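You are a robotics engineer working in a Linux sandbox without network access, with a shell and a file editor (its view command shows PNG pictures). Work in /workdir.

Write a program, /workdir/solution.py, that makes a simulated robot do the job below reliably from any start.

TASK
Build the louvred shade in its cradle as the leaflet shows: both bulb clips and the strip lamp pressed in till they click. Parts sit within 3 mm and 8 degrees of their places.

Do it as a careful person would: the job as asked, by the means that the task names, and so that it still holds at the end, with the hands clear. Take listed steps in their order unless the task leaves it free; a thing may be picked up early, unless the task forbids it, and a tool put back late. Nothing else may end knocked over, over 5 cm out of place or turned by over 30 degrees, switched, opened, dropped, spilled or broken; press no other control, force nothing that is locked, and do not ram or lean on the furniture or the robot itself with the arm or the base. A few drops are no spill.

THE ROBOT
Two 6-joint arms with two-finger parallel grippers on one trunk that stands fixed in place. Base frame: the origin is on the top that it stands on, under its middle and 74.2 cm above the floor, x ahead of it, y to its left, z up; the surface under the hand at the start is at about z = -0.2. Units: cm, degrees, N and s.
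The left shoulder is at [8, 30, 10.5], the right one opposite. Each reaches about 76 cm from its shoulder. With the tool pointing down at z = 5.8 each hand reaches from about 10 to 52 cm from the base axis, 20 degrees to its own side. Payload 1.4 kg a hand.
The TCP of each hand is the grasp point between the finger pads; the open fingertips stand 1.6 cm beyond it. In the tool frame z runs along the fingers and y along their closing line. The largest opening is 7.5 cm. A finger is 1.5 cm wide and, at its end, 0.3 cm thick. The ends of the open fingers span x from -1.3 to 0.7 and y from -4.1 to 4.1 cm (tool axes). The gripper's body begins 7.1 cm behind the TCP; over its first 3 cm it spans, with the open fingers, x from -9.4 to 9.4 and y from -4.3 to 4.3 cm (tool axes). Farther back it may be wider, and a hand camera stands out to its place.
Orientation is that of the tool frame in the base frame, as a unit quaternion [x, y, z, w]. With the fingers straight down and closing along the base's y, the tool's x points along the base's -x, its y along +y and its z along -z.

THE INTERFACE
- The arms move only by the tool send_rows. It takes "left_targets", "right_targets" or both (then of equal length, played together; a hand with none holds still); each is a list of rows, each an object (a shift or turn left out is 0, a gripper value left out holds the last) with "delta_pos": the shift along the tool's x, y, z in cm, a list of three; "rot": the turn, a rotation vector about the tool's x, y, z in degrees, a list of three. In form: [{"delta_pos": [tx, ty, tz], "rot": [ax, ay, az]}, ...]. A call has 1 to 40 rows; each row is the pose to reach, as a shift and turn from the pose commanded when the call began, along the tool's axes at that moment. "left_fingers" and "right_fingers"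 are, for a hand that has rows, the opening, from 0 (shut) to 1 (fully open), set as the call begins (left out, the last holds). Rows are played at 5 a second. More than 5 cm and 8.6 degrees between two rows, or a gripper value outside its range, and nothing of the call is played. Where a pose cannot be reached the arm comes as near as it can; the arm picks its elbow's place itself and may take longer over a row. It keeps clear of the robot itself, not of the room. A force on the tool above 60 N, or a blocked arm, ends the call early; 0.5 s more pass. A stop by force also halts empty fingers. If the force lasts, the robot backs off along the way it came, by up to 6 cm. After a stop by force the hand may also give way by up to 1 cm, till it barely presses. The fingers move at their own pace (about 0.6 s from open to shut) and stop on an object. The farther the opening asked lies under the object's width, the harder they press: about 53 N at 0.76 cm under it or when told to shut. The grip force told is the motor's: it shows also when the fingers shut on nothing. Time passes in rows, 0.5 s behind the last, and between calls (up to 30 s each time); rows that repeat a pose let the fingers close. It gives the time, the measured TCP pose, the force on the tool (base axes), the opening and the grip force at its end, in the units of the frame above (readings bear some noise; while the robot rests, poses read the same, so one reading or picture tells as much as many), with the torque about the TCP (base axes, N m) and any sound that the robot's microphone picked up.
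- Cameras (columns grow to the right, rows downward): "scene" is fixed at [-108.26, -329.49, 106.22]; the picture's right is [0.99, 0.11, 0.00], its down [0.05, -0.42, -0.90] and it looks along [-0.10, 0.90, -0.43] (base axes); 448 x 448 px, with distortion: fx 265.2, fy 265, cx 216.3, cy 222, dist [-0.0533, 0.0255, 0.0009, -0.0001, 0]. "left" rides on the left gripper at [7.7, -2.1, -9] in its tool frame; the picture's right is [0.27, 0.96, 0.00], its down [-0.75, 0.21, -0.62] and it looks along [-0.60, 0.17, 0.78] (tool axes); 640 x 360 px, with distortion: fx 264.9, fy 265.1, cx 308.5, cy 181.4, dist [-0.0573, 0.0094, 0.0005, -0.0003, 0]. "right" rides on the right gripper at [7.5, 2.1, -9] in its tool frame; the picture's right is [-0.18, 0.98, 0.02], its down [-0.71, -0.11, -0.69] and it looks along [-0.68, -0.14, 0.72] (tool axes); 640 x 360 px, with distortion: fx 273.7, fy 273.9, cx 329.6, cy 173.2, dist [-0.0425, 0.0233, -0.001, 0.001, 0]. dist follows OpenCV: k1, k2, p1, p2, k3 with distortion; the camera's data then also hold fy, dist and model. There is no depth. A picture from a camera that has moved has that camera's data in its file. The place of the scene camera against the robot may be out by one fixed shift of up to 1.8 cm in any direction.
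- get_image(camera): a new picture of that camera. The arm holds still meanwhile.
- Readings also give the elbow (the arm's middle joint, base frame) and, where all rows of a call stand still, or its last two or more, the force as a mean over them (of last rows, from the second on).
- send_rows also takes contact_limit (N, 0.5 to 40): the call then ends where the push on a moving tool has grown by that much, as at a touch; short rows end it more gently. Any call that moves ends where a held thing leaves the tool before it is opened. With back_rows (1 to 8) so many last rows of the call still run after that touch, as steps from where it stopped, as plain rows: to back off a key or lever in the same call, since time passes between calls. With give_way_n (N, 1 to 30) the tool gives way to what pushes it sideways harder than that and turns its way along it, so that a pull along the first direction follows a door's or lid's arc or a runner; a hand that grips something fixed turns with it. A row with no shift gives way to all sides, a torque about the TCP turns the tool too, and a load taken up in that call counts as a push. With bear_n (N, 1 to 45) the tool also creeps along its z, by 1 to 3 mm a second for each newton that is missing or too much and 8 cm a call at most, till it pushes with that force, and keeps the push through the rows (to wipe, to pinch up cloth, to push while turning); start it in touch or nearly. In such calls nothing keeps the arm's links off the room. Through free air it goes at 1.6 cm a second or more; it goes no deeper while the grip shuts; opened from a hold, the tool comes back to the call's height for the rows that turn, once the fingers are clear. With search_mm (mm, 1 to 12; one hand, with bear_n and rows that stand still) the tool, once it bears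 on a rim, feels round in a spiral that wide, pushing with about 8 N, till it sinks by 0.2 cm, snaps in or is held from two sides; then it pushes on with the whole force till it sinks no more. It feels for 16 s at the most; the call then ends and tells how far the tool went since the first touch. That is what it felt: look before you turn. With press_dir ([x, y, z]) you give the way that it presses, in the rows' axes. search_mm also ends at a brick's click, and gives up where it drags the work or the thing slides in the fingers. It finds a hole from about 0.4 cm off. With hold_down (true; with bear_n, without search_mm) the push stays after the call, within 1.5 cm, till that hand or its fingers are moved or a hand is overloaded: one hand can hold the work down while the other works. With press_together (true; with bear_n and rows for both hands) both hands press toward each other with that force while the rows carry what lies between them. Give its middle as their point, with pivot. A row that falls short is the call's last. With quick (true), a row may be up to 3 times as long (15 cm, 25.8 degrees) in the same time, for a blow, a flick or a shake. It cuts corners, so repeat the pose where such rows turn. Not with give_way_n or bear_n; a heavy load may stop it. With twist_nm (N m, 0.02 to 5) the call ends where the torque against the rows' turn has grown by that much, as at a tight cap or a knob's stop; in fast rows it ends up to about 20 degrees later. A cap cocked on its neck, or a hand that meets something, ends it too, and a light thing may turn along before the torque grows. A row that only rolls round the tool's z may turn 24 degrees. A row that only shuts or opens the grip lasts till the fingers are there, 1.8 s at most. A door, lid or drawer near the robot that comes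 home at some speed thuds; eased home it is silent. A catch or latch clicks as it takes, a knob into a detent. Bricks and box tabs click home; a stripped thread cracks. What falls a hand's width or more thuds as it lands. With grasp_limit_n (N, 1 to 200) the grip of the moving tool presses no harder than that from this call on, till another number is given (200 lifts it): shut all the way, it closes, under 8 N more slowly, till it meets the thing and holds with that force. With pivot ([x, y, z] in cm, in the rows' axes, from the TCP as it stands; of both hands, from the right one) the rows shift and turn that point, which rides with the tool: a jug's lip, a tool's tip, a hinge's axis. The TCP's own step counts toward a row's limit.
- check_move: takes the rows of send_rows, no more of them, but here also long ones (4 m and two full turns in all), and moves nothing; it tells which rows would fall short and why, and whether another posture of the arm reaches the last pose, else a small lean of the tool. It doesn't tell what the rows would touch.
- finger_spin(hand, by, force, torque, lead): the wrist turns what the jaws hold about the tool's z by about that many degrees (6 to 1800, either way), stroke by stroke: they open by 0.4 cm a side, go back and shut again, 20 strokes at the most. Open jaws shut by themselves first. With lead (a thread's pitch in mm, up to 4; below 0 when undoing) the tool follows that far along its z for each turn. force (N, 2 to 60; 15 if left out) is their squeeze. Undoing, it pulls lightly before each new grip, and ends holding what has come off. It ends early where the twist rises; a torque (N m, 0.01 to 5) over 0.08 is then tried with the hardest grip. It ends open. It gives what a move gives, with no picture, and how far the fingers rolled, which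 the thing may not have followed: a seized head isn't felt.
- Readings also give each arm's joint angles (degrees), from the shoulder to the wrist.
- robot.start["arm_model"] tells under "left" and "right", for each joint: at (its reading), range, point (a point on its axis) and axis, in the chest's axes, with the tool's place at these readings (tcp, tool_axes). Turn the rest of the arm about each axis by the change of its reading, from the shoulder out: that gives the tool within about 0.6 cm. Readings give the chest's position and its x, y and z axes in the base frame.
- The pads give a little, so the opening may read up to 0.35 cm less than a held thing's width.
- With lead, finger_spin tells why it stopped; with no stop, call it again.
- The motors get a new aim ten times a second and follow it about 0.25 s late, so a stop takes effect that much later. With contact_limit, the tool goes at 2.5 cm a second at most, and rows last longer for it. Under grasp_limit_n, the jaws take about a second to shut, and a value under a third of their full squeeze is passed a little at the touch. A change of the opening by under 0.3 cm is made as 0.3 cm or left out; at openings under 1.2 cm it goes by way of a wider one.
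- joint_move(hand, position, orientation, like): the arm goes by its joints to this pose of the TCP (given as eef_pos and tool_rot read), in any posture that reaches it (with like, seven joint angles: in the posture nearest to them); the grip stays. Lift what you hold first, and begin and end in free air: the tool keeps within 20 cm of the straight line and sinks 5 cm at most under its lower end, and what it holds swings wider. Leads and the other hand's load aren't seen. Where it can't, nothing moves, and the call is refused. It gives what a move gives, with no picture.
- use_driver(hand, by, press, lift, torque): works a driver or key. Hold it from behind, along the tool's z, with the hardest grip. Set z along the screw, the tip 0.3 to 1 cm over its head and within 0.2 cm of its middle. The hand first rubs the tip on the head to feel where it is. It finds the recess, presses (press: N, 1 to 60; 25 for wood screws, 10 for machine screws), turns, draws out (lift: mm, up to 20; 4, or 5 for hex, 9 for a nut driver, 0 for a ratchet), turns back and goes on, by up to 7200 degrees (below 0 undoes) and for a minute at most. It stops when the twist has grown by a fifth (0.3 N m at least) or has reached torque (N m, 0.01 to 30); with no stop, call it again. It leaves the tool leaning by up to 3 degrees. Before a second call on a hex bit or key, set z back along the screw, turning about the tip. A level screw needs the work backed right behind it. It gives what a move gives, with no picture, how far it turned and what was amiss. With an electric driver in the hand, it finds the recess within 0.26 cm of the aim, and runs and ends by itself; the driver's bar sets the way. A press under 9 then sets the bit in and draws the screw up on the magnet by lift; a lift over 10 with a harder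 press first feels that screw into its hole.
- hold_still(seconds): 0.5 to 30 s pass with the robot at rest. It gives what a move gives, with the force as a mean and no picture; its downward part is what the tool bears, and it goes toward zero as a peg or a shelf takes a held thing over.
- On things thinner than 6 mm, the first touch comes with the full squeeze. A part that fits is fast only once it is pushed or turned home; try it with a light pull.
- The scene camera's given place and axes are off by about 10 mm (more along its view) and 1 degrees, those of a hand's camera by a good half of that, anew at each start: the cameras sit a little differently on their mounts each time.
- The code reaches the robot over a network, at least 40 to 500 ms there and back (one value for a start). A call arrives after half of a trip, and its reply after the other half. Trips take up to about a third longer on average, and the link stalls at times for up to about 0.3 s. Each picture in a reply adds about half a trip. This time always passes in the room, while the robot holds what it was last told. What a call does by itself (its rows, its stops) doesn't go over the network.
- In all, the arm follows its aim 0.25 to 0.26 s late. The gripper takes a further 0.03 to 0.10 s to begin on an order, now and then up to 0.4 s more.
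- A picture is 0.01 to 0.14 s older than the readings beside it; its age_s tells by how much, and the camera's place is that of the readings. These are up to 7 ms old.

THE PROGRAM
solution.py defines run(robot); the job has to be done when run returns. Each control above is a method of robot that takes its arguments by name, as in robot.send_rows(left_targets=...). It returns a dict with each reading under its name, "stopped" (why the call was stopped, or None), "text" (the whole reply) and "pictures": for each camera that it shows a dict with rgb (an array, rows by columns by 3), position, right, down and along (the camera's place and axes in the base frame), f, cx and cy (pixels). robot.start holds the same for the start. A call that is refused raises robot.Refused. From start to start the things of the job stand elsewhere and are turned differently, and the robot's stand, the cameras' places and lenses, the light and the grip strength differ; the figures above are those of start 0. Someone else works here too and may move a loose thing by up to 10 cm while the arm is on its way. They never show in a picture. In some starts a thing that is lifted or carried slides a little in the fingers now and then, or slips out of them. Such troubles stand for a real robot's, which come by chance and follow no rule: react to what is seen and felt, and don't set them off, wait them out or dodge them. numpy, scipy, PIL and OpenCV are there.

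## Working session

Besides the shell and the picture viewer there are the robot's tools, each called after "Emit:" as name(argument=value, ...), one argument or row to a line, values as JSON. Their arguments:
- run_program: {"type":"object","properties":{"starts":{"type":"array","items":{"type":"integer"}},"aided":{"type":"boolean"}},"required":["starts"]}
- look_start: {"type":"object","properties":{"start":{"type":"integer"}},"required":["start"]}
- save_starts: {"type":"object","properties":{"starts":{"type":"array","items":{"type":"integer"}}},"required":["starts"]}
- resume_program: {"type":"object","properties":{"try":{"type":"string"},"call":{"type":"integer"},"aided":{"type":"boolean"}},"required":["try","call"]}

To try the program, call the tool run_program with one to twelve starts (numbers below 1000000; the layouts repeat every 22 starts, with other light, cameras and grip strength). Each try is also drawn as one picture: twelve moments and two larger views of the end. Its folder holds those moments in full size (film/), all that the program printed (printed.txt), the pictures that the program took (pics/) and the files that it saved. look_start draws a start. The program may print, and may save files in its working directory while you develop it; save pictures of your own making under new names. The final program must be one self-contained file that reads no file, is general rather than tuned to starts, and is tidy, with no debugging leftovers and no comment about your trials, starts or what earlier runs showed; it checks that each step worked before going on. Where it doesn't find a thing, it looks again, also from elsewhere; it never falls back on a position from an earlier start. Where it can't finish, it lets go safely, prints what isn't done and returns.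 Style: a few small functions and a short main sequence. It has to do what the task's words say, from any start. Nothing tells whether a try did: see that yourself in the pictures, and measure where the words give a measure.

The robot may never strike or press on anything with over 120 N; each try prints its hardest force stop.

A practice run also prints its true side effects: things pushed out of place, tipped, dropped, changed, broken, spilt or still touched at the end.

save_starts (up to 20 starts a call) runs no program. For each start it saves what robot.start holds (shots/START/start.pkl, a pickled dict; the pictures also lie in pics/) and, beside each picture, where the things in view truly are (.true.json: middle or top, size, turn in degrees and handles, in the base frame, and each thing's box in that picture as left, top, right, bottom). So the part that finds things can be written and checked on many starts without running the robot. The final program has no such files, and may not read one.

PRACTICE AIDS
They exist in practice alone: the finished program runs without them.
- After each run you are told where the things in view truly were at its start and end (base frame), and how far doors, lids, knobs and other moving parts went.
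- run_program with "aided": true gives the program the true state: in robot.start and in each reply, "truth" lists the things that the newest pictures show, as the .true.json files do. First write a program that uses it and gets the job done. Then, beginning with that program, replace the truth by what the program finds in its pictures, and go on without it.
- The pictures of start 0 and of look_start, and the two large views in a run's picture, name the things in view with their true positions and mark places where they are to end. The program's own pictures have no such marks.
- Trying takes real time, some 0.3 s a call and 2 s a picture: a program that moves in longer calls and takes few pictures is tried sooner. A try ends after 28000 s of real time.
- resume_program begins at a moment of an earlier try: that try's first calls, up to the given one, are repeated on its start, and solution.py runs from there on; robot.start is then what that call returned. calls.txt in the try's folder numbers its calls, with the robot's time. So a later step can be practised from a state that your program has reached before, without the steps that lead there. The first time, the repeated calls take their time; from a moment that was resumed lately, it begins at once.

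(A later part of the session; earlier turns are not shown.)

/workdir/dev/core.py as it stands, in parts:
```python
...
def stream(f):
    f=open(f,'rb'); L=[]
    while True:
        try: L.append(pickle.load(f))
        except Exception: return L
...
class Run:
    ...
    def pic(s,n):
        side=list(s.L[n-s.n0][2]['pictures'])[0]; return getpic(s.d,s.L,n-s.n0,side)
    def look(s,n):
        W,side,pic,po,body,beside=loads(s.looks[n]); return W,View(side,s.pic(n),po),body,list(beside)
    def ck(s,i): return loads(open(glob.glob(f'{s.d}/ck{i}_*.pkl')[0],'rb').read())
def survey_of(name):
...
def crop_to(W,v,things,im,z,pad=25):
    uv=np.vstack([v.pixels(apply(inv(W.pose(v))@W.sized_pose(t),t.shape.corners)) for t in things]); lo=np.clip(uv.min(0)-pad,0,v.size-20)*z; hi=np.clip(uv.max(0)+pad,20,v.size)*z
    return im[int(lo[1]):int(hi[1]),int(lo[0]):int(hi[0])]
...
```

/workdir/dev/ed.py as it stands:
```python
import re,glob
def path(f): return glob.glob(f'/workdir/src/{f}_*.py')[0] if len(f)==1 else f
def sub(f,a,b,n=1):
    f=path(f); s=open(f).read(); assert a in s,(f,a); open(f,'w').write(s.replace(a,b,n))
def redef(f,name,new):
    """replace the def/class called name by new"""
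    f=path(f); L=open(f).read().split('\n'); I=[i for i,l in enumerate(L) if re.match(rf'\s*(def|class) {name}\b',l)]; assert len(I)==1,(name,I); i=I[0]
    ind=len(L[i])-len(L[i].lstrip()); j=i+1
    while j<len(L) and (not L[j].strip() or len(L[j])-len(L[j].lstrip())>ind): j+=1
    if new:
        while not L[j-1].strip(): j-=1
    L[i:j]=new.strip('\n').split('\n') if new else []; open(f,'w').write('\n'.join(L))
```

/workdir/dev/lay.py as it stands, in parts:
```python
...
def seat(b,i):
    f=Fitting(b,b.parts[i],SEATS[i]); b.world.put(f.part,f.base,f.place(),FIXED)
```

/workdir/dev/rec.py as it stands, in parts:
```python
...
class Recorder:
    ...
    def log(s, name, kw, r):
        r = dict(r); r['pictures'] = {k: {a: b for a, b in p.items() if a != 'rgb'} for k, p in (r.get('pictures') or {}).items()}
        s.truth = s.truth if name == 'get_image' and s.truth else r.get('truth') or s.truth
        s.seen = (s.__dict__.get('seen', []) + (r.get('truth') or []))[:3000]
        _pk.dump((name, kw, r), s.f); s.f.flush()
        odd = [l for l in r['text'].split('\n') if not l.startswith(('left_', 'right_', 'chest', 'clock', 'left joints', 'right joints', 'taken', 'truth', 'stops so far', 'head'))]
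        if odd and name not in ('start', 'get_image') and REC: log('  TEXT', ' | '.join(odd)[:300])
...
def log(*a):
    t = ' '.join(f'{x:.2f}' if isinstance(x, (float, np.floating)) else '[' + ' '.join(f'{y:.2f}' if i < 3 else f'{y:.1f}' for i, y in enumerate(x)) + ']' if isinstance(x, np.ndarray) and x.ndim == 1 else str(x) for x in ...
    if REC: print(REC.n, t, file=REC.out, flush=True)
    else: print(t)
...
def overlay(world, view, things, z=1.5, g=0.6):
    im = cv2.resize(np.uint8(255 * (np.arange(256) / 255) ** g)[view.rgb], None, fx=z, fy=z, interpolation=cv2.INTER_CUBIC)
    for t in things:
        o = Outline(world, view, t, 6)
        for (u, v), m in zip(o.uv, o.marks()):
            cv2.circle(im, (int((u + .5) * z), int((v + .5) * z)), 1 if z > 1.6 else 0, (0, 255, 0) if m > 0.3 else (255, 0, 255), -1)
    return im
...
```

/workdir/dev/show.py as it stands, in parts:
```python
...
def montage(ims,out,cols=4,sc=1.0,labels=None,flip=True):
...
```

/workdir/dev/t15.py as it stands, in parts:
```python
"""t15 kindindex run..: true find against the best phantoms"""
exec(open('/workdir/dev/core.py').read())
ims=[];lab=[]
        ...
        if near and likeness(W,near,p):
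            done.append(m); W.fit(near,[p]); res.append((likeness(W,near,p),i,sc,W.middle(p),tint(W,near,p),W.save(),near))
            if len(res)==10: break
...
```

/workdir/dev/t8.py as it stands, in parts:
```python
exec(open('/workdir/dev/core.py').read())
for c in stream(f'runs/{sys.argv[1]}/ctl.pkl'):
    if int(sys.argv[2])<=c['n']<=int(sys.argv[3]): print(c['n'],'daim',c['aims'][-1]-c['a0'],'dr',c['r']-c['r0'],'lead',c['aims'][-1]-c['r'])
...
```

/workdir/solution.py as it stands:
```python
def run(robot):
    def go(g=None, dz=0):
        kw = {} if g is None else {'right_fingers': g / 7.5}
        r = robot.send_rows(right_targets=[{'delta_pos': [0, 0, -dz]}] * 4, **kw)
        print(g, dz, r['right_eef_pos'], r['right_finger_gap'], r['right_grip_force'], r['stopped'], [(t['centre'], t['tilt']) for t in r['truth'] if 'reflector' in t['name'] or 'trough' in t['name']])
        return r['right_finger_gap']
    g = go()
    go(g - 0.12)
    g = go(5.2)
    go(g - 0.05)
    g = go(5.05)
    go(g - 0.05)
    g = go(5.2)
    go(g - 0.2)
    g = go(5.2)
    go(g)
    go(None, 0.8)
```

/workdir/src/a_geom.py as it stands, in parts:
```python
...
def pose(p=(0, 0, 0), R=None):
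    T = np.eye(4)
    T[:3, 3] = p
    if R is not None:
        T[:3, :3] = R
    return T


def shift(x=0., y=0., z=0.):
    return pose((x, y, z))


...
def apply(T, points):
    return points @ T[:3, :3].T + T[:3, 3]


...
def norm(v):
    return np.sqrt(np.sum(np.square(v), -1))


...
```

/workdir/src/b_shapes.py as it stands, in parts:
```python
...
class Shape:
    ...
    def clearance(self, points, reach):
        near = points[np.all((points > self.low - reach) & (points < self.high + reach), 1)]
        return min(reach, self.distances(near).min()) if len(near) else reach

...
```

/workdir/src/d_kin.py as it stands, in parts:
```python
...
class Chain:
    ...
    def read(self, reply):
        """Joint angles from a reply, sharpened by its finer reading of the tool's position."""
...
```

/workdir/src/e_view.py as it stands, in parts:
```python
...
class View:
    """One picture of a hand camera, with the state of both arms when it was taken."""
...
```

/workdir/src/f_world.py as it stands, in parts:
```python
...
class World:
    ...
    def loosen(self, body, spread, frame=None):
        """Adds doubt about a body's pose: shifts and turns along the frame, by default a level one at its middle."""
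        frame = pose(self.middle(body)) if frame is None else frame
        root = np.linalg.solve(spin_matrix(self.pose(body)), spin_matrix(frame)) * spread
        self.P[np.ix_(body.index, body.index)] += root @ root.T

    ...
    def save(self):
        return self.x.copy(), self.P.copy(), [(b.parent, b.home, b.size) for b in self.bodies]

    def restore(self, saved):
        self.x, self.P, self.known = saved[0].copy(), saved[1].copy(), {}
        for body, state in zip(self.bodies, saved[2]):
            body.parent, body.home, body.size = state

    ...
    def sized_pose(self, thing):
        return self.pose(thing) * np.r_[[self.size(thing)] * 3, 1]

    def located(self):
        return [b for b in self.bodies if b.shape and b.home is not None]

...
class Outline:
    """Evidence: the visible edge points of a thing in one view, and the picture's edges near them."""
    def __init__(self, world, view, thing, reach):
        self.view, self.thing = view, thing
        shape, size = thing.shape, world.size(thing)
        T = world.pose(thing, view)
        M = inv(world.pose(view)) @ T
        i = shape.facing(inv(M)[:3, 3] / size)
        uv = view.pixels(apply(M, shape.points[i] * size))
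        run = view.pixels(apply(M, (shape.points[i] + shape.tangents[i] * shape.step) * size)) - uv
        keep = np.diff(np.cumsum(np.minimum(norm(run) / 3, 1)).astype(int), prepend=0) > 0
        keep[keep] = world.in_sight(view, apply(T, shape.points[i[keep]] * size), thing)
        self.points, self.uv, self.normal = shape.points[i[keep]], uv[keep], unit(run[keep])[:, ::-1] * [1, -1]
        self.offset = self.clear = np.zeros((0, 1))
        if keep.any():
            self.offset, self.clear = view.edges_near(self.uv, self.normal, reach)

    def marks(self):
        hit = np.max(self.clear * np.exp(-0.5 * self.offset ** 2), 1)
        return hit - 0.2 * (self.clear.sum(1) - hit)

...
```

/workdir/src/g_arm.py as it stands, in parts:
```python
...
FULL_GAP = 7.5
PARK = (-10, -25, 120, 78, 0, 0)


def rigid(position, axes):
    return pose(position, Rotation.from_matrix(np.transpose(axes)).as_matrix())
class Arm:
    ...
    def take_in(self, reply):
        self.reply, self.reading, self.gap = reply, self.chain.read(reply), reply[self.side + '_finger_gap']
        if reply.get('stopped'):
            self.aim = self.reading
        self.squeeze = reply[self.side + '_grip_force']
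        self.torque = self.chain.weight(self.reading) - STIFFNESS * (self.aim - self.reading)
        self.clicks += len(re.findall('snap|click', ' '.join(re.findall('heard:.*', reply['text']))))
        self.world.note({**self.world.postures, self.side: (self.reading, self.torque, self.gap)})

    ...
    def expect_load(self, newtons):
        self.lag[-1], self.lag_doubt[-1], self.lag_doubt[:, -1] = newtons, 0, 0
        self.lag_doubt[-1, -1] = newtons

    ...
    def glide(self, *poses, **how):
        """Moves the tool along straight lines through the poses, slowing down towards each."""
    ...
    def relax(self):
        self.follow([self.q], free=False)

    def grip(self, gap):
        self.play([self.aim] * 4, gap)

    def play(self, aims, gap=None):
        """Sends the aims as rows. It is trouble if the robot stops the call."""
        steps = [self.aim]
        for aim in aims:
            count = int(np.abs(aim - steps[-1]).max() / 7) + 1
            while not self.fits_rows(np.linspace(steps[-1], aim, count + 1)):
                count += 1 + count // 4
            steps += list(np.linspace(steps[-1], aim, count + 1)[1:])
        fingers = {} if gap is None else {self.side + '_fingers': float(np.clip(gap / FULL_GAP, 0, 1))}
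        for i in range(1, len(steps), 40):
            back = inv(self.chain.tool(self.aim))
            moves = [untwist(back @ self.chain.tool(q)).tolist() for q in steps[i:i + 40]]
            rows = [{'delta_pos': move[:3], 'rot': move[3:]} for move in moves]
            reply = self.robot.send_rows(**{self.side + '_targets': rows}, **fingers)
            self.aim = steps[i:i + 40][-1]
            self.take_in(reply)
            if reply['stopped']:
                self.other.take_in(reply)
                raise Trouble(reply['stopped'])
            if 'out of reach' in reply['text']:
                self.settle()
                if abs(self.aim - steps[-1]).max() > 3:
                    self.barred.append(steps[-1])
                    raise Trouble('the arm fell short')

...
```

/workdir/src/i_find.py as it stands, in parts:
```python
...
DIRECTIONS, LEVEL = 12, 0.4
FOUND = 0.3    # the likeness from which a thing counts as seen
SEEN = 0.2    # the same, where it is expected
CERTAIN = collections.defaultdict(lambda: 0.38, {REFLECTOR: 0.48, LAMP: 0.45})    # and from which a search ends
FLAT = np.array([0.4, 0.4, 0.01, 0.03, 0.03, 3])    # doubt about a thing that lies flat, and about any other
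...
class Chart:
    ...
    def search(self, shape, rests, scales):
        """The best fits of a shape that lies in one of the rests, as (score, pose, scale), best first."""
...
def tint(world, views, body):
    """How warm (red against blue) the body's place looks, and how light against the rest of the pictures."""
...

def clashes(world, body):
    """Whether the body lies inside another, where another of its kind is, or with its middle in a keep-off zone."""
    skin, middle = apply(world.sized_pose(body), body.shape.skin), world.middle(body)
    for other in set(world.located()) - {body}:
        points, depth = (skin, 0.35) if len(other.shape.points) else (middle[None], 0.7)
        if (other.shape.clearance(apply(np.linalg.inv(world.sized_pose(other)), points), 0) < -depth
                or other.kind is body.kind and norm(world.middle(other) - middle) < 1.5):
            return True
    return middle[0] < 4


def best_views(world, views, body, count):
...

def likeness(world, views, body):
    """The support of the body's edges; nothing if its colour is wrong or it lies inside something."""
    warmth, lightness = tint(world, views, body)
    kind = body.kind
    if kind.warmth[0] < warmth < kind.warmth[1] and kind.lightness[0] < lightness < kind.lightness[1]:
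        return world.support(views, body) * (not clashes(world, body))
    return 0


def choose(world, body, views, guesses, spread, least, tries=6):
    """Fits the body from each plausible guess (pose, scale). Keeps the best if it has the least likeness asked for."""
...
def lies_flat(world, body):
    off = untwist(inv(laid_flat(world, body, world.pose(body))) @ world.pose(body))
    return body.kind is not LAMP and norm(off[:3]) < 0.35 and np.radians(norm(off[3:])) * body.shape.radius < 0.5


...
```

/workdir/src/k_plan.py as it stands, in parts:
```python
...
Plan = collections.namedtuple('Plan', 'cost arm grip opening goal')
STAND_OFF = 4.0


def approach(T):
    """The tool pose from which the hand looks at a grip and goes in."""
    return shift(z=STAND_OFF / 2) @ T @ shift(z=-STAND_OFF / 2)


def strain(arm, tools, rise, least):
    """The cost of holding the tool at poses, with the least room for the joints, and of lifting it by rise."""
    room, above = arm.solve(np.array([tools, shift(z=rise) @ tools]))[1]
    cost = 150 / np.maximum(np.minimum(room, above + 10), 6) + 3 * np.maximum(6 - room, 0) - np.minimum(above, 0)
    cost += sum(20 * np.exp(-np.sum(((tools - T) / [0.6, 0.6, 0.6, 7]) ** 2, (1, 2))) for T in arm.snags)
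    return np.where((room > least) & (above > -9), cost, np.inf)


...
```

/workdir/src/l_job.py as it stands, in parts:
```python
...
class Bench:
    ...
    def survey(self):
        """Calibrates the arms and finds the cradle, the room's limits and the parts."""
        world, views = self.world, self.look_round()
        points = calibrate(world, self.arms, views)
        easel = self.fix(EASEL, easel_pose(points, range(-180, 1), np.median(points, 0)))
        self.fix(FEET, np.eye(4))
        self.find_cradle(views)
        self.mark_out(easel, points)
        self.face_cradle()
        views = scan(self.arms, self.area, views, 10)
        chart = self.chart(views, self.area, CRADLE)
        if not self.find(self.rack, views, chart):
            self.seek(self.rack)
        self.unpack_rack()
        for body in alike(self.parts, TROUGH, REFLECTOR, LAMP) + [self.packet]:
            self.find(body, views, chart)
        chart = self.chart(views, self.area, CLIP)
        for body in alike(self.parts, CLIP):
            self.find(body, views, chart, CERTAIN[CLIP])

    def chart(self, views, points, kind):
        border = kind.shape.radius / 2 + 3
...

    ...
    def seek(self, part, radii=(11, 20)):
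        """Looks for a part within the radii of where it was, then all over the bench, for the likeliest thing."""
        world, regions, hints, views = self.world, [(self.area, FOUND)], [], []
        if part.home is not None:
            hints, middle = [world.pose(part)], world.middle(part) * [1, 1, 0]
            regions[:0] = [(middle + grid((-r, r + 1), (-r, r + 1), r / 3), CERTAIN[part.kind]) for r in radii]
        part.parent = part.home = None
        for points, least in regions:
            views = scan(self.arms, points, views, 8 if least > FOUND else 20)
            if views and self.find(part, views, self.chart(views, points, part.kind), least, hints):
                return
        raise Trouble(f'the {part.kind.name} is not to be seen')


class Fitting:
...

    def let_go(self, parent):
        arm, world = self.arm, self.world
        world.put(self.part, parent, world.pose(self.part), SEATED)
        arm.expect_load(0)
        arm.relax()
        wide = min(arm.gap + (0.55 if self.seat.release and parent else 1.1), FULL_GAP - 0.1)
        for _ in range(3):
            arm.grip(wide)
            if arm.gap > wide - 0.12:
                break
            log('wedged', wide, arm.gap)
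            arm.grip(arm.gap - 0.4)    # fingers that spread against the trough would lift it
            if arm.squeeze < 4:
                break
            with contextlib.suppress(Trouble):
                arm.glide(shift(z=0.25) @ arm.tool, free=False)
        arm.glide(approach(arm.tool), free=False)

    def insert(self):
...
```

View /workdir/pics/m.png

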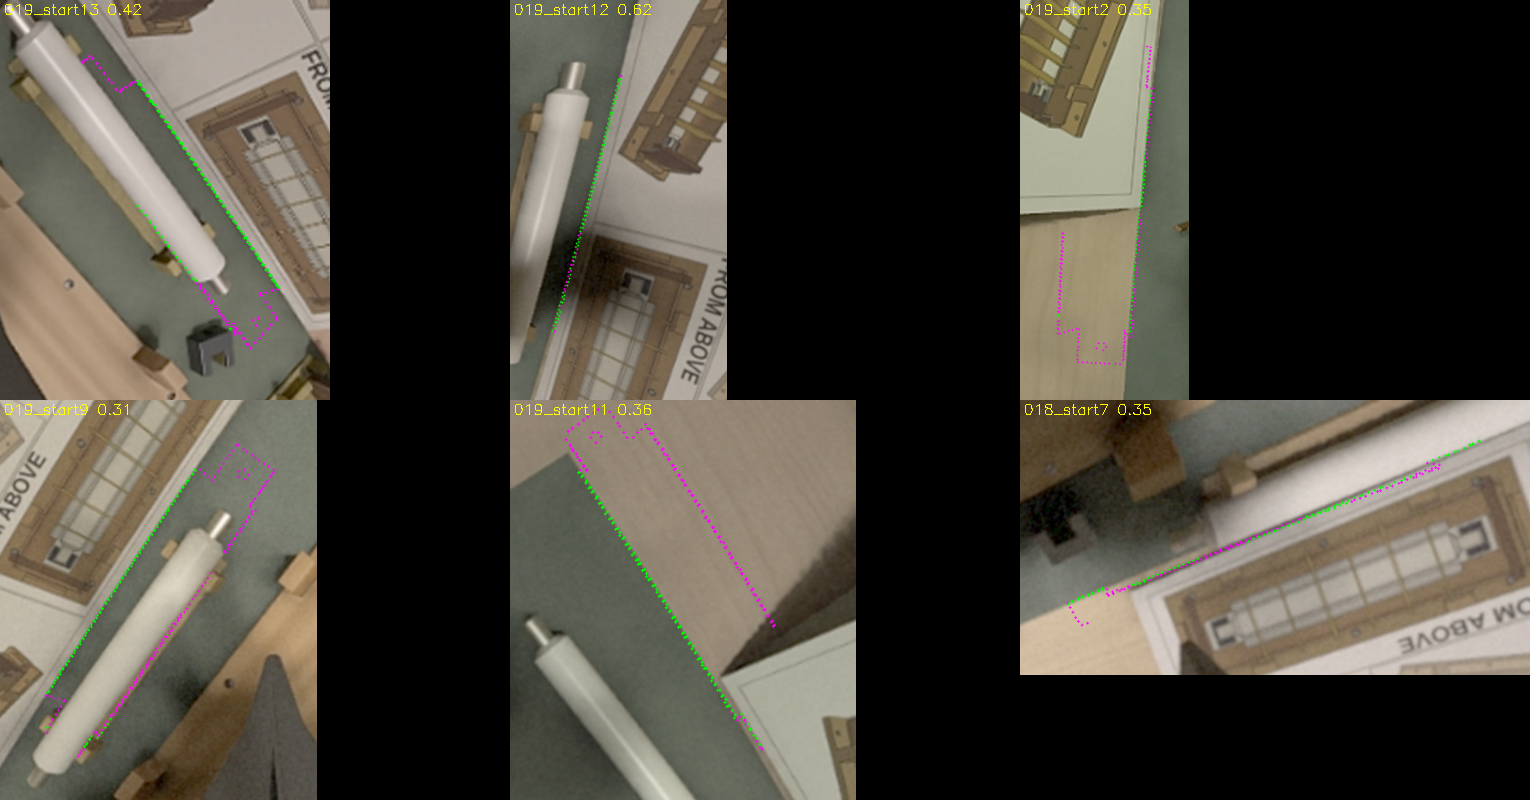

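```bash
cd /workdir && cat > /tmp/e3.py <<'EOF'
import sys; sys.path.insert(0,'dev')
from ed import *
redef('i','clashes','''
def clashes(world, body):
    """Whether the body lies inside another, well inside a keep-off zone, or where another of its kind is."""
    skin, middle = apply(world.sized_pose(body), body.shape.skin), world.middle(body)
    for other in set(world.located()) - {body}:
        points = apply(np.linalg.inv(world.sized_pose(other)), middle[None] if other.kind is FEET else skin)
        if (other.shape.clearance(points, 0) < (-0.35 if len(other.shape.points) else -1.5)
                or other.kind is body.kind and norm(world.middle(other) - middle) < 1.5):
            return True
    return middle[0] < 4
''')
redef('f','support','''
    def support(self, views, thing, ends=1):
        """How well the pictures bear out the thing's edges (0 by chance, 1 at best). ends weighs the crosswise ones."""
        outlines = [Outline(self, view, thing, 6) for view in views]
        weights = np.concatenate([np.where(o.crosswise, ends, 1) for o in outlines])
        return np.concatenate([o.marks() for o in outlines]) @ weights / (weights.sum() + 10)
''')
sub('f',"        self.offset = self.clear = np.zeros((0, 1))\n","        self.crosswise = abs(shape.tangents[i[keep], 0]) < 0.7\n        self.offset = self.clear = np.zeros((0, 1))\n")
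EOF
python /tmp/e3.py; sed -i 's/res.append((likeness(W,near,p),i,sc,W.middle(p),tint(W,near,p)/res.append((likeness(W,near,p),i,sc,W.middle(p),[W.support(near,p,e) for e in (3,100)]/' dev/t15.py; for k in 1 0 4; do python dev/t15.py $k 019_start13 019_start12 019_start2 019_start9 019_start11 018_start7 | awk '/start/{printf "\n%s",$1; n=0; next} n++<3{gsub(/[][]/,""); printf " | %s e3 %s e100 %s %s",$1,$7,$8,$9}'; echo; done
```

```text
019_start13 | 0.70 e3 0.71 e100 0.74 d=0.1 | 0.42 e3 0.33 e100 0.04 d=34.8 | 0.42 e3 0.31 e100 0.02 d=34.0
019_start12 | 0.67 e3 0.7 e100 0.79 d=0.1 | 0.62 e3 0.59 e100 0.32 d=28.5 | 0.50 e3 0.48 e100 0.29 d=28.4
019_start2 | 0.72 e3 0.73 e100 0.77 d=0.0 | 0.35 e3 0.29 e100 0.07 d=46.2 | 0.34 e3 0.28 e100 0.03 d=6.2
019_start9 | 0.72 e3 0.73 e100 0.77 d=0.1 | 0.34 e3 0.28 e100 0.03 d=7.9 | 0.33 e3 0.26 e100 0.03 d=6.0
019_start11 | 0.63 e3 0.66 e100 0.74 d=0.1 | 0.36 e3 0.31 e100 0.06 d=45.5 | 0.31 e3 0.26 e100 0.05 d=34.4
018_start7 | 0.68 e3 0.69 e100 0.75 d=0.1 | 0.35 e3 0.31 e100 0.11 d=35.5 | 0.33 e3 0.3 e100 0.17 d=46.5

019_start13 | 0.43 e3 0.4 e100 0.37 d=0.0 | 0.24 e3 0.16 e100 0.08 d=4.3 | 0.13 e3 0.09 e100 0.05 d=12.0
019_start12 | 0.47 e3 0.43 e100 0.39 d=0.0 | 0.24 e3 0.16 e100 0.07 d=6.6 | 0.18 e3 0.12 e100 0.06 d=9.7
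019_start2 | 0.51 e3 0.49 e100 0.46 d=0.1 | 0.30 e3 0.23 e100 0.13 d=5.9 | 0.27 e3 0.18 e100 0.07 d=5.5
019_start9 | 0.48 e3 0.45 e100 0.4 d=0.1 | 0.32 e3 0.25 e100 0.15 d=6.6 | 0.27 e3 0.21 e100 0.13 d=6.4
019_start11 | 0.47 e3 0.43 e100 0.39 d=0.0 | 0.25 e3 0.16 e100 0.05 d=5.4 | 0.24 e3 0.15 e100 0.05 d=4.4
018_start7 | 0.48 e3 0.46 e100 0.44 d=0.1 | 0.28 e3 0.21 e100 0.13 d=6.0 | 0.24 e3 0.21 e100 0.18 d=7.7

019_start13 | 0.65 e3 0.63 e100 0.58 d=0.0 | 0.57 e3 0.41 e100 0.07 d=5.2 | 0.50 e3 0.35 e100 0.09 d=7.2
019_start12 | 0.64 e3 0.61 e100 0.51 d=0.0 | 0.46 e3 0.35 e100 0.04 d=3.3 | 0.36 e3 0.29 e100 0.08 d=42.8
019_start2 | 0.68 e3 0.64 e100 0.52 d=0.0 | 0.35 e3 0.28 e100 0.1 d=50.2 | 0.34 e3 0.29 e100 0.09 d=43.0
019_start9 | 0.68 e3 0.67 e100 0.63 d=0.0 | 0.33 e3 0.27 e100 0.09 d=46.3 | 0.31 e3 0.24 e100 0.04 d=43.8
019_start11 | 0.60 e3 0.57 e100 0.49 d=0.1 | 0.36 e3 0.3 e100 0.1 d=36.9 | 0.35 e3 0.29 e100 0.06 d=28.2
018_start7 | 0.60 e3 0.59 e100 0.55 d=0.1 | 0.39 e3 0.34 e100 0.12 d=51.2 | 0.39 e3 0.31 e100 0.03 d=16.0
```

```bash
cd /workdir && cat > /tmp/e4.py <<'EOF'
import sys; sys.path.insert(0,'dev')
from ed import *
redef('f','support','''
    def support(self, views, thing, ends=False):
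        """How well the pictures bear out the thing's edges, or those of its ends (0 by chance, 1 at best)."""
        outlines = [Outline(self, view, thing, 6) for view in views]
        marks = np.concatenate([o.marks()[o.crosswise | (not ends)] for o in outlines])
        return marks.sum() / (len(marks) + 10)
''')
redef('i','likeness','''
def likeness(world, views, body):
    """The support of the body's edges; nothing if its colour is wrong or it lies inside something."""
    kind, (warmth, lightness) = body.kind, tint(world, views, body)
    if (not kind.warmth[0] < warmth < kind.warmth[1] or not kind.lightness[0] < lightness < kind.lightness[1]
            or clashes(world, body)):
        return 0
    support = world.support(views, body)    # any straight edge suits a long thing's side, so its ends count more
    return (support + 2 * world.support(views, body, ends=True)) / 3 if body.shape.radius > 8 else support
''')
sub('i',"CERTAIN = collections.defaultdict(lambda: 0.38, {REFLECTOR: 0.48, LAMP: 0.45})    # and from which a search ends","CERTAIN = 0.38    # and from which a search ends")
sub('l',"CERTAIN[CLIP]","CERTAIN"); sub('l',"CERTAIN[part.kind]","CERTAIN")
redef('l','let_go','''
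    def let_go(self, parent):
        self.world.put(self.part, parent, self.world.pose(self.part), SEATED)
        self.arm.release(0.55 if self.seat.release and parent else 1.1)
''')
sub('g','''    def play(self''','''    def release(self, by):
        """Opens the fingers by that much and draws them back. Where they spread against walls, they ease off first."""
        self.expect_load(0)
        wide = min(self.gap + by, FULL_GAP - 0.1)
        for _ in range(4):
            with contextlib.suppress(Trouble):
                self.relax()
                self.grip(wide)
                if self.gap < wide - 0.12:
                    self.grip(self.gap - 0.3)
            if self.squeeze < 4:
                break
            with contextlib.suppress(Trouble):
                self.glide(shift(z=0.25) @ self.tool, free=False)
        self.back_off()

    def back_off(self):
        away = approach(self.tool)
        for _ in range(3):
            with contextlib.suppress(Trouble):
                return self.glide(away, free=False)

    def play(self''')
s=open(path('k')).read(); a=s.index('STAND_OFF = 4.0\n'); b=s.index('def strain'); blk=s[a:b]; open(path('k'),'w').write(s[:a]+'\n\n'+s[b:])
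sub('g',"PARK = (-10, -25, 120, 78, 0, 0)\n\n\n","PARK = (-10, -25, 120, 78, 0, 0)\n"+blk)
EOF
python /tmp/e4.py; cat > dev/t16.py <<'EOF'
exec(open('/workdir/dev/core.py').read())
for run in sys.argv[1:]:
    try: R,b,views,th=survey_of(os.path.basename(run))
    except Exception as e: print(run,repr(e)[:50]); continue
    W=b.world; out=[]
    for p in [b.cradle]+b.parts[:5]+[b.packet]:
        out.append(f'{p.kind.name[:3]} {likeness(W,best_views(W,views,p,7),p):.2f}' if p.home is not None else '-')
    for p in b.parts[5:]: p.home=None
    b.rack.shape=FULL_RACK.shape; p=b.rack
    print(run[-12:],*out,f'rack {likeness(W,best_views(W,views,p,7),p):.2f}')
EOF
python dev/t16.py runs/017* runs/018* runs/019*
```

```text
/017_start14 cra 0.35 tro 0.19 ref 0.00 cli 0.19 cli 0.20 lam 0.35 pac 0.60 rack 0.35
/017_start21 cra 0.58 tro 0.45 ref 0.60 cli 0.46 cli 0.52 lam 0.49 pac 0.71 rack 0.33
s/017_start4 cra 0.40 tro 0.24 ref 0.44 cli 0.35 cli 0.34 lam 0.00 pac 0.33 rack 0.32
s/017_start5 cra 0.55 tro 0.38 ref 0.40 cli 0.57 cli 0.52 lam 0.37 pac 0.53 rack 0.38
s/017_start6 cra 0.31 tro 0.23 ref 0.57 cli 0.33 - lam 0.31 pac 0.55 rack 0.28
s/017_start8 cra 0.25 tro 0.30 ref 0.00 cli 0.28 cli 0.21 lam 0.34 pac 0.20 rack 0.27
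/018_start10 cra 0.53 tro 0.31 ref 0.57 cli 0.40 cli 0.31 lam 0.50 pac 0.62 rack 0.35
s/018_start2 cra 0.55 tro 0.34 ref 0.52 cli 0.50 - lam 0.34 pac 0.37 rack 0.30
s/018_start4 cra 0.47 tro 0.27 ref 0.62 cli 0.41 cli 0.48 lam 0.00 pac 0.54 rack 0.39
s/018_start7 cra 0.48 tro 0.40 ref 0.53 cli 0.50 cli 0.36 lam 0.47 pac 0.65 rack 0.36
s/018_start8 cra 0.42 tro 0.30 ref -0.00 cli 0.35 cli 0.25 lam 0.36 pac 0.31 rack 0.32
s/018_start9 cra 0.46 tro 0.16 ref 0.66 cli 0.35 cli 0.33 lam 0.44 pac 0.37 rack 0.36
/019_start11 cra 0.48 tro 0.33 ref 0.48 cli 0.00 cli -0.00 lam 0.34 pac 0.55 rack 0.26
/019_start12 cra 0.40 tro 0.37 ref 0.49 cli 0.47 cli 0.53 lam 0.34 pac 0.61 rack 0.27
/019_start13 cra 0.52 tro 0.28 ref 0.59 cli 0.36 cli 0.40 lam 0.42 pac 0.33 rack 0.34
s/019_start2 cra 0.54 tro 0.37 ref 0.52 cli 0.48 - lam 0.37 pac 0.42 rack 0.35
s/019_start4 cra 0.42 tro 0.21 ref 0.46 cli 0.24 cli 0.39 lam 0.00 pac 0.36 rack 0.29
s/019_start9 cra 0.50 tro 0.33 ref 0.65 cli 0.38 - lam 0.44 pac 0.32 rack 0.34
```

```bash
cd /workdir && cat > dev/t16.py <<'EOF'
exec(open('/workdir/dev/core.py').read())
def sc(W,views,p):
    st=W.save(); W.loosen(p,FLAT); near=best_views(W,views,p,7); W.fit(near,[p]); r=f'{p.kind.name[:3]} {W.support(near,p):.2f}>{likeness(W,near,p):.2f}'; W.restore(st); return r
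for run in sys.argv[1:]:
    R,b,views,th=survey_of(os.path.basename(run)); W=b.world
    out=[sc(W,views,p) for p in [b.cradle]+b.parts[:2]+b.parts[4:5] if p.home is not None]
    for p in b.parts[5:]: p.home=None
    b.rack.shape=FULL_RACK.shape
    print(run[-12:],*out,sc(W,views,b.rack), [l.split()[3] for l in open(R.d+'/log.txt') if 'find rack' in l])
EOF
python dev/t16.py runs/017* runs/018* runs/019*
```

```text
/017_start14 cra 0.55>0.53 tro 0.52>0.47 ref 0.21>0.00 lam 0.56>0.49 rac 0.40>0.38 ['0.41']
/017_start21 cra 0.66>0.65 tro 0.49>0.49 ref 0.68>0.73 lam 0.71>0.65 rac 0.43>0.42 ['0.43']
s/017_start4 cra 0.61>0.62 tro 0.47>0.42 ref 0.67>0.72 lam 0.01>0.00 rac 0.44>0.42 ['0.42']
s/017_start5 cra 0.62>0.63 tro 0.48>0.44 ref 0.68>0.73 lam 0.64>0.59 rac 0.43>0.41 ['0.43']
s/017_start6 cra 0.63>0.58 tro 0.41>0.37 ref 0.62>0.69 lam 0.68>0.57 rac 0.37>0.36 ['0.37']
s/017_start8 cra 0.64>0.62 tro 0.48>0.43 ref 0.00>0.00 lam 0.66>0.52 rac 0.44>0.43 ['0.42']
/018_start10 cra 0.61>0.59 tro 0.44>0.38 ref 0.70>0.71 lam 0.63>0.58 rac 0.40>0.39 ['0.39']
s/018_start2 cra 0.65>0.63 tro 0.51>0.48 ref 0.71>0.73 lam 0.68>0.57 rac 0.43>0.42 ['0.41']
s/018_start4 cra 0.61>0.62 tro 0.40>0.37 ref 0.67>0.72 lam 0.04>0.00 rac 0.43>0.43 ['0.41']
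s/018_start7 cra 0.59>0.59 tro 0.47>0.44 ref 0.68>0.72 lam 0.60>0.52 rac 0.39>0.38 ['0.38']
s/018_start8 cra 0.64>0.62 tro 0.47>0.42 ref 0.00>0.00 lam 0.65>0.49 rac 0.44>0.43 ['0.42']
s/018_start9 cra 0.67>0.65 tro 0.32>0.20 ref 0.73>0.75 lam 0.66>0.58 rac 0.42>0.41 ['0.38']
/019_start11 cra 0.62>0.60 tro 0.47>0.41 ref 0.63>0.70 lam 0.61>0.51 rac 0.42>0.41 ['0.41']
/019_start12 cra 0.61>0.60 tro 0.47>0.41 ref 0.67>0.74 lam 0.64>0.52 rac 0.42>0.40 ['0.40']
/019_start13 cra 0.61>0.59 tro 0.43>0.39 ref 0.70>0.72 lam 0.68>0.60 rac 0.39>0.39 ['0.39']
s/019_start2 cra 0.64>0.62 tro 0.51>0.47 ref 0.71>0.73 lam 0.68>0.56 rac 0.43>0.43 ['0.41']
s/019_start4 cra 0.61>0.62 tro 0.45>0.39 ref 0.66>0.72 lam 0.01>0.00 rac 0.44>0.43 ['0.42']
s/019_start9 cra 0.70>0.67 tro 0.47>0.41 ref 0.73>0.75 lam 0.65>0.59 rac 0.42>0.41 ['0.41']
```

```bash
cd /workdir && sed -i 's/if self.squeeze < 4:/if self.squeeze < 1:/' src/g_arm.py && sed -i 's/^FOUND = 0.3 /FOUND = 0.27 /' src/i_find.py && dev/p 019_start4 | tail -8; dev/l 019_start4 620 775 "load|lined|lag|view" 64
```

```text
375 chee: p2 y0.20/.02 z0.17/.16 | v2 .40 (.07 .07 .07) T .03 .07 .15 
411 louv: | v2 .67 (0 -.06 .04) T -.06 -.11 .06 
483 louv: | v2 .53 (-.06 .03 .06) T -.07 .10 .08 
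566 louv: | v2 .53 (-.01 -.09 .03) T -.03 -.10 .05 
633 louv: | v2 .59 (-.03 .02 -.02) T .04 .08 .05 
838 louv: p1 y0.15/-.02 z0.07/.04 | v2 .51 (-.02 .10 .02) T 0 -.03 .03 
865 louv: p1 y0.10/-.11 z0.03/.03 | v2 .51 (-.04 -.10 .02) T .06 -.12 .03 | v2 .63 (-.04 -.04 .03) T .05 .05 .05 

622 in hand [.02 .01 .01 -1.0 .2 -.1] [.05 -.05 1.81 -.1 -1.0 .1] T(-.03 -.20 1.85 y1 t1)
627 peck [-.07 -.06 .46 1.4 .3 -.1] T(-.04 -.20 .45 y1 t1)
628 down [-.05 -.01 .04 .2 -.1 -.1] T(-.03 -.10 .05 y0 t0)
633 check louvre 2 [.53 .36] [-.01 -.09 .03] T(-.03 -.10 .05 y0 t0)
633 === 10 louvre cpu 73
633 plan 0 right 23.37 2.21 [38.21 -2.67 5.29 .3 .1 -85.6] cpu 73
635 seen [-.27 -.04 .02 1.6 .3 -.1]
639 grip [.11 .25 .12 -.7 .2 .1] .12 .21
641 in hand [-.03 -.04 -.02 2.5 .3 .1]
644 in hand [.24 -.03 .15 0 -1.3 .5] [.28 -.03 4.58 -2.1 -.8 -.2] T(.35 .06 4.64 y1 t4)
648 in hand = [.11 -.09 1.86 -.3 -.3 .1] T(.14 -.12 1.94 y1 t3)
653 peck [.04 -.04 1.24 .5 .3 0] T(.14 -.02 1.34 y1 t2)
657 in hand = [-.01 -.03 1.89 0 .1 -.1] T(.04 -.01 1.94 y1 t2)
661 peck [.27 .04 1.28 .8 0 0] T(.25 .07 1.34 y1 t2)
665 in hand = [.08 -.12 1.75 .1 0 -.3] T(.14 -.02 1.84 y1 t2)
669 peck [-.09 .01 1.32 1.1 .2 1.1] T(.15 .08 1.34 y3 t2)
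673 in hand = [-.01 -.02 1.77 .3 0 .2] T(.04 -.02 1.84 y2 t2)
683 peck [.07 -.66 1.61 -.6 .2 -1.2] T(.22 -.43 1.54 y0 t2)
687 in hand = [.04 -.09 1.93 -.2 -.1 -.1] T(.15 -.03 1.94 y1 t2)
691 peck [.10 -.07 1.28 .4 .5 .5] T(.04 -.02 1.34 y2 t2)
695 in hand = [-.02 -.01 1.92 0 -.1 -.1] T(.05 .08 1.94 y1 t2)
705 peck [.05 .33 1.35 1.4 .1 1.2] T(.06 .28 1.34 y2 t2)
709 in hand = [.03 -.04 1.90 -.1 -.3 -.2] T(.15 -.03 1.94 y1 t3)
716 peck [.16 .02 1.24 1.1 -.3 -2.0] T(.35 .06 1.34 y-1 t2)
720 in hand = [.02 -.08 1.93 .1 .2 -.1] T(.15 -.03 1.94 y1 t2)
722 peck [-.14 -.15 1.26 .6 1.0 1.1] T(-.06 -.12 1.34 y2 t1)
726 in hand = [.04 .03 1.94 0 0 .6] T(.15 -.03 2.04 y2 t2)
730 peck [.12 -.07 1.17 .3 .8 0] T(.14 -.03 1.24 y1 t2)
734 in hand = [.01 .06 1.79 .1 .2 .2] T(.06 .18 1.84 y1 t2)
738 peck [.04 .45 1.67 1.2 .2 -.8] T(.17 .37 1.64 y0 t2)
739 TROUBLE it does not go in
742 in hand = [.08 -.05 4.18 -.1 -.2 -.1] T(.15 -.04 4.24 y1 t3)
746 in hand = [.08 -.11 1.94 0 -.1 .2] T(.14 -.03 2.04 y1 t2)
751 peck [-.03 0 1.24 1.0 .6 .1] T(.14 -.03 1.24 y1 t2)
755 in hand = [.05 -.10 1.96 -.2 -.1 .2] T(.14 -.03 2.04 y1 t3)
759 peck [0 .12 1.25 1.1 .4 -.3] T(.14 -.03 1.34 y1 t2)
763 in hand = [0 -.02 2.03 -.2 -.2 0] T(.15 -.03 2.04 y1 t3)
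773 peck [-.14 .02 1.27 .8 .6 .8] T(-.06 -.02 1.34 y2 t2)
```

```bash
cd /workdir && dev/l 019_start2 595 690 "load|lined|lag" 40; echo; dev/l 019_start11 66 84 "load|lined|lag" 20; echo; dev/l 019_start9 120 200 "load|lined|lag|view" 24
```

```text
596   view louvre [.56 .54 .50] [.50 .51 .35] [.66 .32 .55]
596 in hand = [-.14 .10 1.62 .4 .3 0] T(-.08 .07 1.53 y0 t0)
605 peck [.03 .02 1.16 .6 .5 .9] T(-.09 -.03 1.13 y0 t1)
609   view louvre [.58 .54 .50] [.52 .50 .33] [.62 .31 .53]
609 in hand = [-.02 .02 1.75 -.2 -.2 -.4] T(.02 .07 1.73 y-1 t1)
620 peck [.16 -.44 1.57 -.9 -.6 -1.3] T(.21 -.34 1.53 y-2 t2)
624   view louvre [.55 .54 .49] [.48 .46 .33] [.65 .30 .54]
624 in hand = [.16 .05 1.99 -.1 -.2 0] T(.12 .06 1.93 y0 t1)
628 peck [-.07 -.11 1.17 0 1.1 0] T(-.09 -.03 1.13 y0 t1)
632   view louvre [.56 .54 .50] [.51 .46 .32] [.62 .29 .54]
632 in hand = [-.01 .10 1.57 -.2 .5 .2] T(.02 .17 1.53 y0 t1)
635 peck [-.08 .48 .55 2.0 .9 1.0] T(.02 .57 .53 y1 t2)
636 down [0 .53 .48 .2 -.5 1.0] T(.02 .57 .53 y1 t1)
641 check louvre 2 [.56 .39] [-.01 .54 .30] T(.02 .57 .33 y0 t4)
641 scan 4 [1.64 1.92 2.65]
649 check louvre 4 [.47 .32] [.05 .52 .25] T(.02 .58 .33 y0 t4)
649 TROUBLE it is not in its seat
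649 plan 0 right 17.90 2.19 [37.71 -2.99 4.69 0 .1 91.6] cpu 69
651   view louvre [.36 .40 .36]
651 seen [-.04 .07 .01 2.2 .3 -.4]
653   view louvre [.51 .47 .38]
655 grip [.19 .01 .03 .1 .2 -.2] .10 .19
657   view louvre [.04 .50 .45]
657 in hand [-.01 -.02 -.01 -.1 .4 -.6]
660   view louvre [.46 .48 .45] [.47 .47 .31] [.46 .33 .55]
660 in hand [.01 0 0 0 -.6 -.1] [-.14 -.06 3.73 -.6 .1 0] T(-.08 .07 3.83 y0 t0)
664   view louvre [.49 .52 .47] [.49 .49 .36] [.62 .32 .54]
664 in hand [-.01 .01 -.02 -.1 .8 .1] [.02 .01 1.71 1.0 0 0] T(.02 .07 1.73 y0 t0)
671 peck [.04 .12 .38 2.2 1.1 .1] T(.02 .07 .43 y0 t2)
672 down [.01 .17 .05 .1 0 .1] T(.02 .07 .03 y0 t1)
677 check louvre 2 [.60 .42] [-.03 .08 .04] T(.02 .07 .03 y0 t0)
677 === 11 louvre cpu 71
677 plan 0 right 19.47 2.19 [37.73 .05 4.73 0 -.2 91.6] cpu 71
679   view louvre [.36 .32 .28]
679 seen [-.25 .17 .04 7.2 .6 -1.4]
681   view louvre [.30 .32 .35]
683 grip [.12 .03 .11 -.3 -.1 -.2] .10 .19
685   view louvre [.44 .44 .40]
685 in hand [-.01 0 -.01 .3 -.5 -.4]
688   view louvre [.45 .50 .47] [.48 .47 .35] [.52 .29 .53]

66 find cradle .62 .30 [37.72 -8.63 2.22]
66 cradle [37.70 -8.62 0 0 0 -95.5] .99 [-2.95 16.10 0 0 0 0]
66 scan 2 [.71 2.44 5.30]
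71 find rack .41 .30 [38.91 -32.81 3.45]
71 find trough .47 .30 [30.99 23.14 2.73]
71 find reflector .63 .30 [24.55 -8.24 .77]
71 find lamp .59 .30 [48.84 14.06 .93]
71 find packet .80 .30 [31.48 -51.90 1.18]
71 find clip .48 .38 [26.29 -23.04 .75]
71 find clip .45 .38 [44.25 -22.63 .79]
71 gauge [0 0 -.22]
71 hemmed reflector 28.16 False
71 hemmed clip 78.88 19.61
71 plan 2 right 19.61 4.74 [20.74 -29.51 .88 -69.3 69.3 69.3] cpu 34
73   view clip [0 -.03 -.08]
73 seen =
75   view clip [0 .01 -.03]
77 grip [-.02 .03 -.02 .1 0 .2] 0 2.74
80 TROUBLE the fingers missed it
80 scan 7 [2.22 2.76 4.06]

122 check reflector 2 [.59 .41] [.02 -.09 -.01] T(0 -.01 .08 y0 t0)
122 === 2 clip cpu 34
122 scan 14 [1.17 1.87 3.17]
152 find clip .33 .30 [31.04 7.78 1.69]
152 TROUBLE there is no way to move it
152 scan 7 [2.48 2.75 4.15]
168 find clip .20 .38 [25.69 -.92 1.14]
168 scan 6 [1.74 2.21 3.66]
182 find clip .33 .38 [45.38 2.73 1.35]
182 scan 6 [0 1.92 3.38]
196 find clip .35 .30 [15.17 -24.32 .73]
196 plan 2 right 48.45 4.95 [19.72 -14.15 .91 -127.3 0 127.3] cpu 44
198 seen [0 -.01 0 0 0 -.3]
```

```bash
cd /workdir && cat > dev/q <<'EOF'
#!/bin/bash
for r in "$@"; do printf "%s" "${r##*/}"; awk '/===/{on=($4=="louvre"); k=0} /plan 0/{s=substr($4,1,1); gsub(/\]/,"",$12); tw=($12>0)?"+":"-"} / peck /{k++; gsub(/[][]|T\(|\)/,""); px=$3; pw=$8} / down /&&on{gsub(/[][]|T\(|\)/,""); printf " | %s%s n%d x%s w%s", s,tw,k,px,pw}' $r/log.txt | sed 's/-\?0\.00/0/g; s/\b0\././g; s/\([xw]\)0\./\1./g'; echo; done
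EOF
chmod +x dev/q; dev/q runs/017_start{5,6,14,21} runs/018_start{7,8,10} runs/019_start{2,4,9,11,12}
```

```text
017_start5 | r- n1 x-.05 w.1 | r- n1 x.01 w.2 | r- n1 x-.03 w.1 | r- n1 x.04 w-.0 | r- n1 x.06 w.1 | r- n1 x.05 w.0
017_start6 | r+ n2 x-.03 w-.3 | r+ n1 x-.04 w.2 | r- n1 x.01 w.0 | r+ n1 x.12 w-.0 | r+ n1 x-.05 w.2 | r+ n2 x0 w-.4 | r+ n5 x.05 w-.0 | r+ n6 x-.13 w.8 | r+ n11 x-.04 w.0 | r+ n1 x.01 w.2
017_start14 | l- n1 x0 w.0 | l- n1 x-.04 w.0 | l- n1 x-.04 w.1 | l- n1 x.05 w.2 | l- n1 x-.11 w-.0 | l- n1 x-.07 w-.1
017_start21 | r- n1 x-.15 w.1 | r- n1 x-.09 w.0 | l- n1 x-.06 w.1 | l- n1 x.12 w-.0 | l- n1 x-.05 w.2 | l- n1 x.08 w.1
018_start7 | r- n1 x-.14 w-.2 | r- n1 x0 w-.1 | r- n1 x-.08 w-.1 | r- n1 x.03 w.3 | r- n1 x-.03 w-.1 | r- n5 x-.19 w.1
018_start8 | r+ n1 x.11 w-.0 | r+ n1 x.04 w.1 | r- n1 x.04 w-.1 | r+ n1 x.12 w-.2 | r+ n2 x.06 w-.4 | r+ n1 x.08 w-.1
018_start10 | r- n1 x.06 w.2 | r- n1 x.06 w.0 | r- n1 x0 w.0 | r- n1 x.07 w-.2 | r- n1 x.08 w.2 | r- n1 x.04 w-.2
019_start2 | r+ n1 x.01 w.1 | r+ n5 x-.09 w-.1 | r+ n2 x-.02 w-.3 | r+ n6 x-.08 w1.0 | r+ n7 x.04 w.1 | r+ n1 x-.04 w-.1 | r+ n1 x.11 w.2
019_start4 | r+ n5 x-.10 w.1 | r- n5 x.02 w.0 | r- n5 x-.07 w-.1 | r- n19 x-.04 w-.5 | r+ n1 x-.08 w-.0 | r+ n1 x-.03 w.1
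019_start9 | r+ n1 x.06 w.1 | r+ n1 x.08 w.1 | r+ n1 x.08 w-.1 | r+ n1 x-.02 w.1 | r+ n1 x-.03 w.3 | r+ n2 x.09 w-.2
019_start11 | r- n5 x.03 w.1 | r- n1 x-.05 w-.0 | r- n1 x.08 w-.2 | r- n1 x.15 w-.2 | r- n1 x.08 w-.2 | r- n1 x.05 w-.0
019_start12 | r- n1 x.04 w-.1 | r- n1 x.04 w-.1 | r- n1 x.06 w-.1 | r- n1 x.06 w.1 | r- n1 x.10 w-.0 | r- n1 x.01 w.1
```

```bash
cd /workdir && cat >> dev/core.py <<'EOF'
def views_between(R,b,a,z):
    """all views taken between two calls, with postures rebuilt from the control log"""
    C=stream(R.d+'/ctl.pkl'); out=[]
    for n in range(a,z+1):
        if R.L[n][0]!='get_image': continue
        po={}
        for arm in b.arms:
            c=[c for c in C if c['side']==arm.side and c['n']<n][-1]
            po[arm.side]=(c['r'],c['w']-STIFFNESS*(c['aims'][-1]-c['r']),R.L[c['n']][2][arm.side+'_finger_gap'])
        side=R.L[n][1]['camera']; v=View(side,R.pic(n),po,b.arms[SIDES.index(side)].white); v.n=n; out.append(v)
    return out
def tile(im,w=380,h=300):
    s=min(w/im.shape[1],h/im.shape[0]); im=cv2.resize(im,None,fx=s,fy=s,interpolation=cv2.INTER_AREA); c=np.zeros((h,w,3),np.uint8); c[:im.shape[0],:im.shape[1]]=im[:h,:w]; return c
EOF
cat > dev/t17.py <<'EOF'
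exec(open('/workdir/dev/core.py').read())
R=Run('019_start9'); b=R.ck(2); W=b.world; views=views_between(R,b,122,152); p=[p for p in b.parts if p.home is None][0]
W2,v,body,_=R.look(198); T=W2.pose(body)
ch=b.chart(views,b.area,CLIP); G=ch.search(p.shape,p.kind.rests,[W.scale]); st=W.save(); k=0
for i,(sc,Tg,_) in enumerate(G):
    W.restore(st); W.put(p,None,Tg,LOOSE); m=W.middle(p); true=norm(m-W2.middle(body))<1.5
    near=not clashes(W,p) and best_views(W,views,p,7)
    if near and likeness(W,near,p):
        k+=1
        if k<9 or true: W.fit(near,[p]); print(k,i,round(sc,3),m,'->',W.middle(p),len(near),round(likeness(W,near,p),2),np.round(tint(W,near,p),2),lies_flat(W,p),true)
    elif true: print('rejected',i,sc,near and tint(W,near,p))
W.restore(st); W.put(p,None,T,LOOSE); near=best_views(W,views,p,8); W.fit(near,[p]); print(len(near),likeness(W,near,p),tint(W,near,p),[round(W.support([v],p),2) for v in near])
montage([tile(crop_to(W,v,[p],overlay(W,v,[p],3),3,50)) for v in near],'/workdir/pics/m.png',4,1,[f'{v.n}{v.side[0]}' for v in near],flip=False)
EOF
python dev/t17.py
```

```text
1 23 0.15 [ 15.28 -24.22   0.91] -> [ 15.17 -24.22   0.84] 7 0.29 [0.   0.36] True True
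2 24 0.149 [ 36.02 -32.21   1.42] -> [ 35.84 -31.93   1.34] 6 0.15 [-0.02  1.02] True False
3 32 0.145 [  8.14 -19.8    1.48] -> [  8.12 -20.33   1.1 ] 6 0.23 [-0.03  1.13] False False
4 43 0.138 [ 7.8  19.3   1.48] -> [ 7.92 19.52  1.59] 5 0.15 [-0.04  0.97] True False
5 66 0.126 [  8.14 -20.65   1.42] -> [  8.1  -20.39   1.24] 6 0.2 [-0.02  1.11] True False
6 79 0.121 [46.9  -7.05  1.48] -> [46.8  -7.09  1.38] 7 0.18 [-0.01  1.82] True False
7 80 0.121 [  9.84 -19.97   1.42] -> [ 10.11 -19.85   1.75] 6 0.12 [-0.02  1.13] True False
8 82 0.12 [45.54  2.47  1.48] -> [45.53  2.23  1.29] 7 0.29 [-0.    0.88] True False
8 0.28307973503903183 (np.float64(0.0007812948813695691), np.float64(0.36073994959645245)) [np.float64(0.17), np.float64(0.06), np.float64(0.2), np.float64(0.07), np.float64(0.24), np.float64(0.25), np.float64(0.56), np.float64(0.4)]/workdir/dev/rec.py:59: DeprecationWarning: Pickle, copy, and deepcopy support will be removed from itertools in Python 3.14.
  return U(_io.BytesIO(_zl.decompress(b))).load()
```

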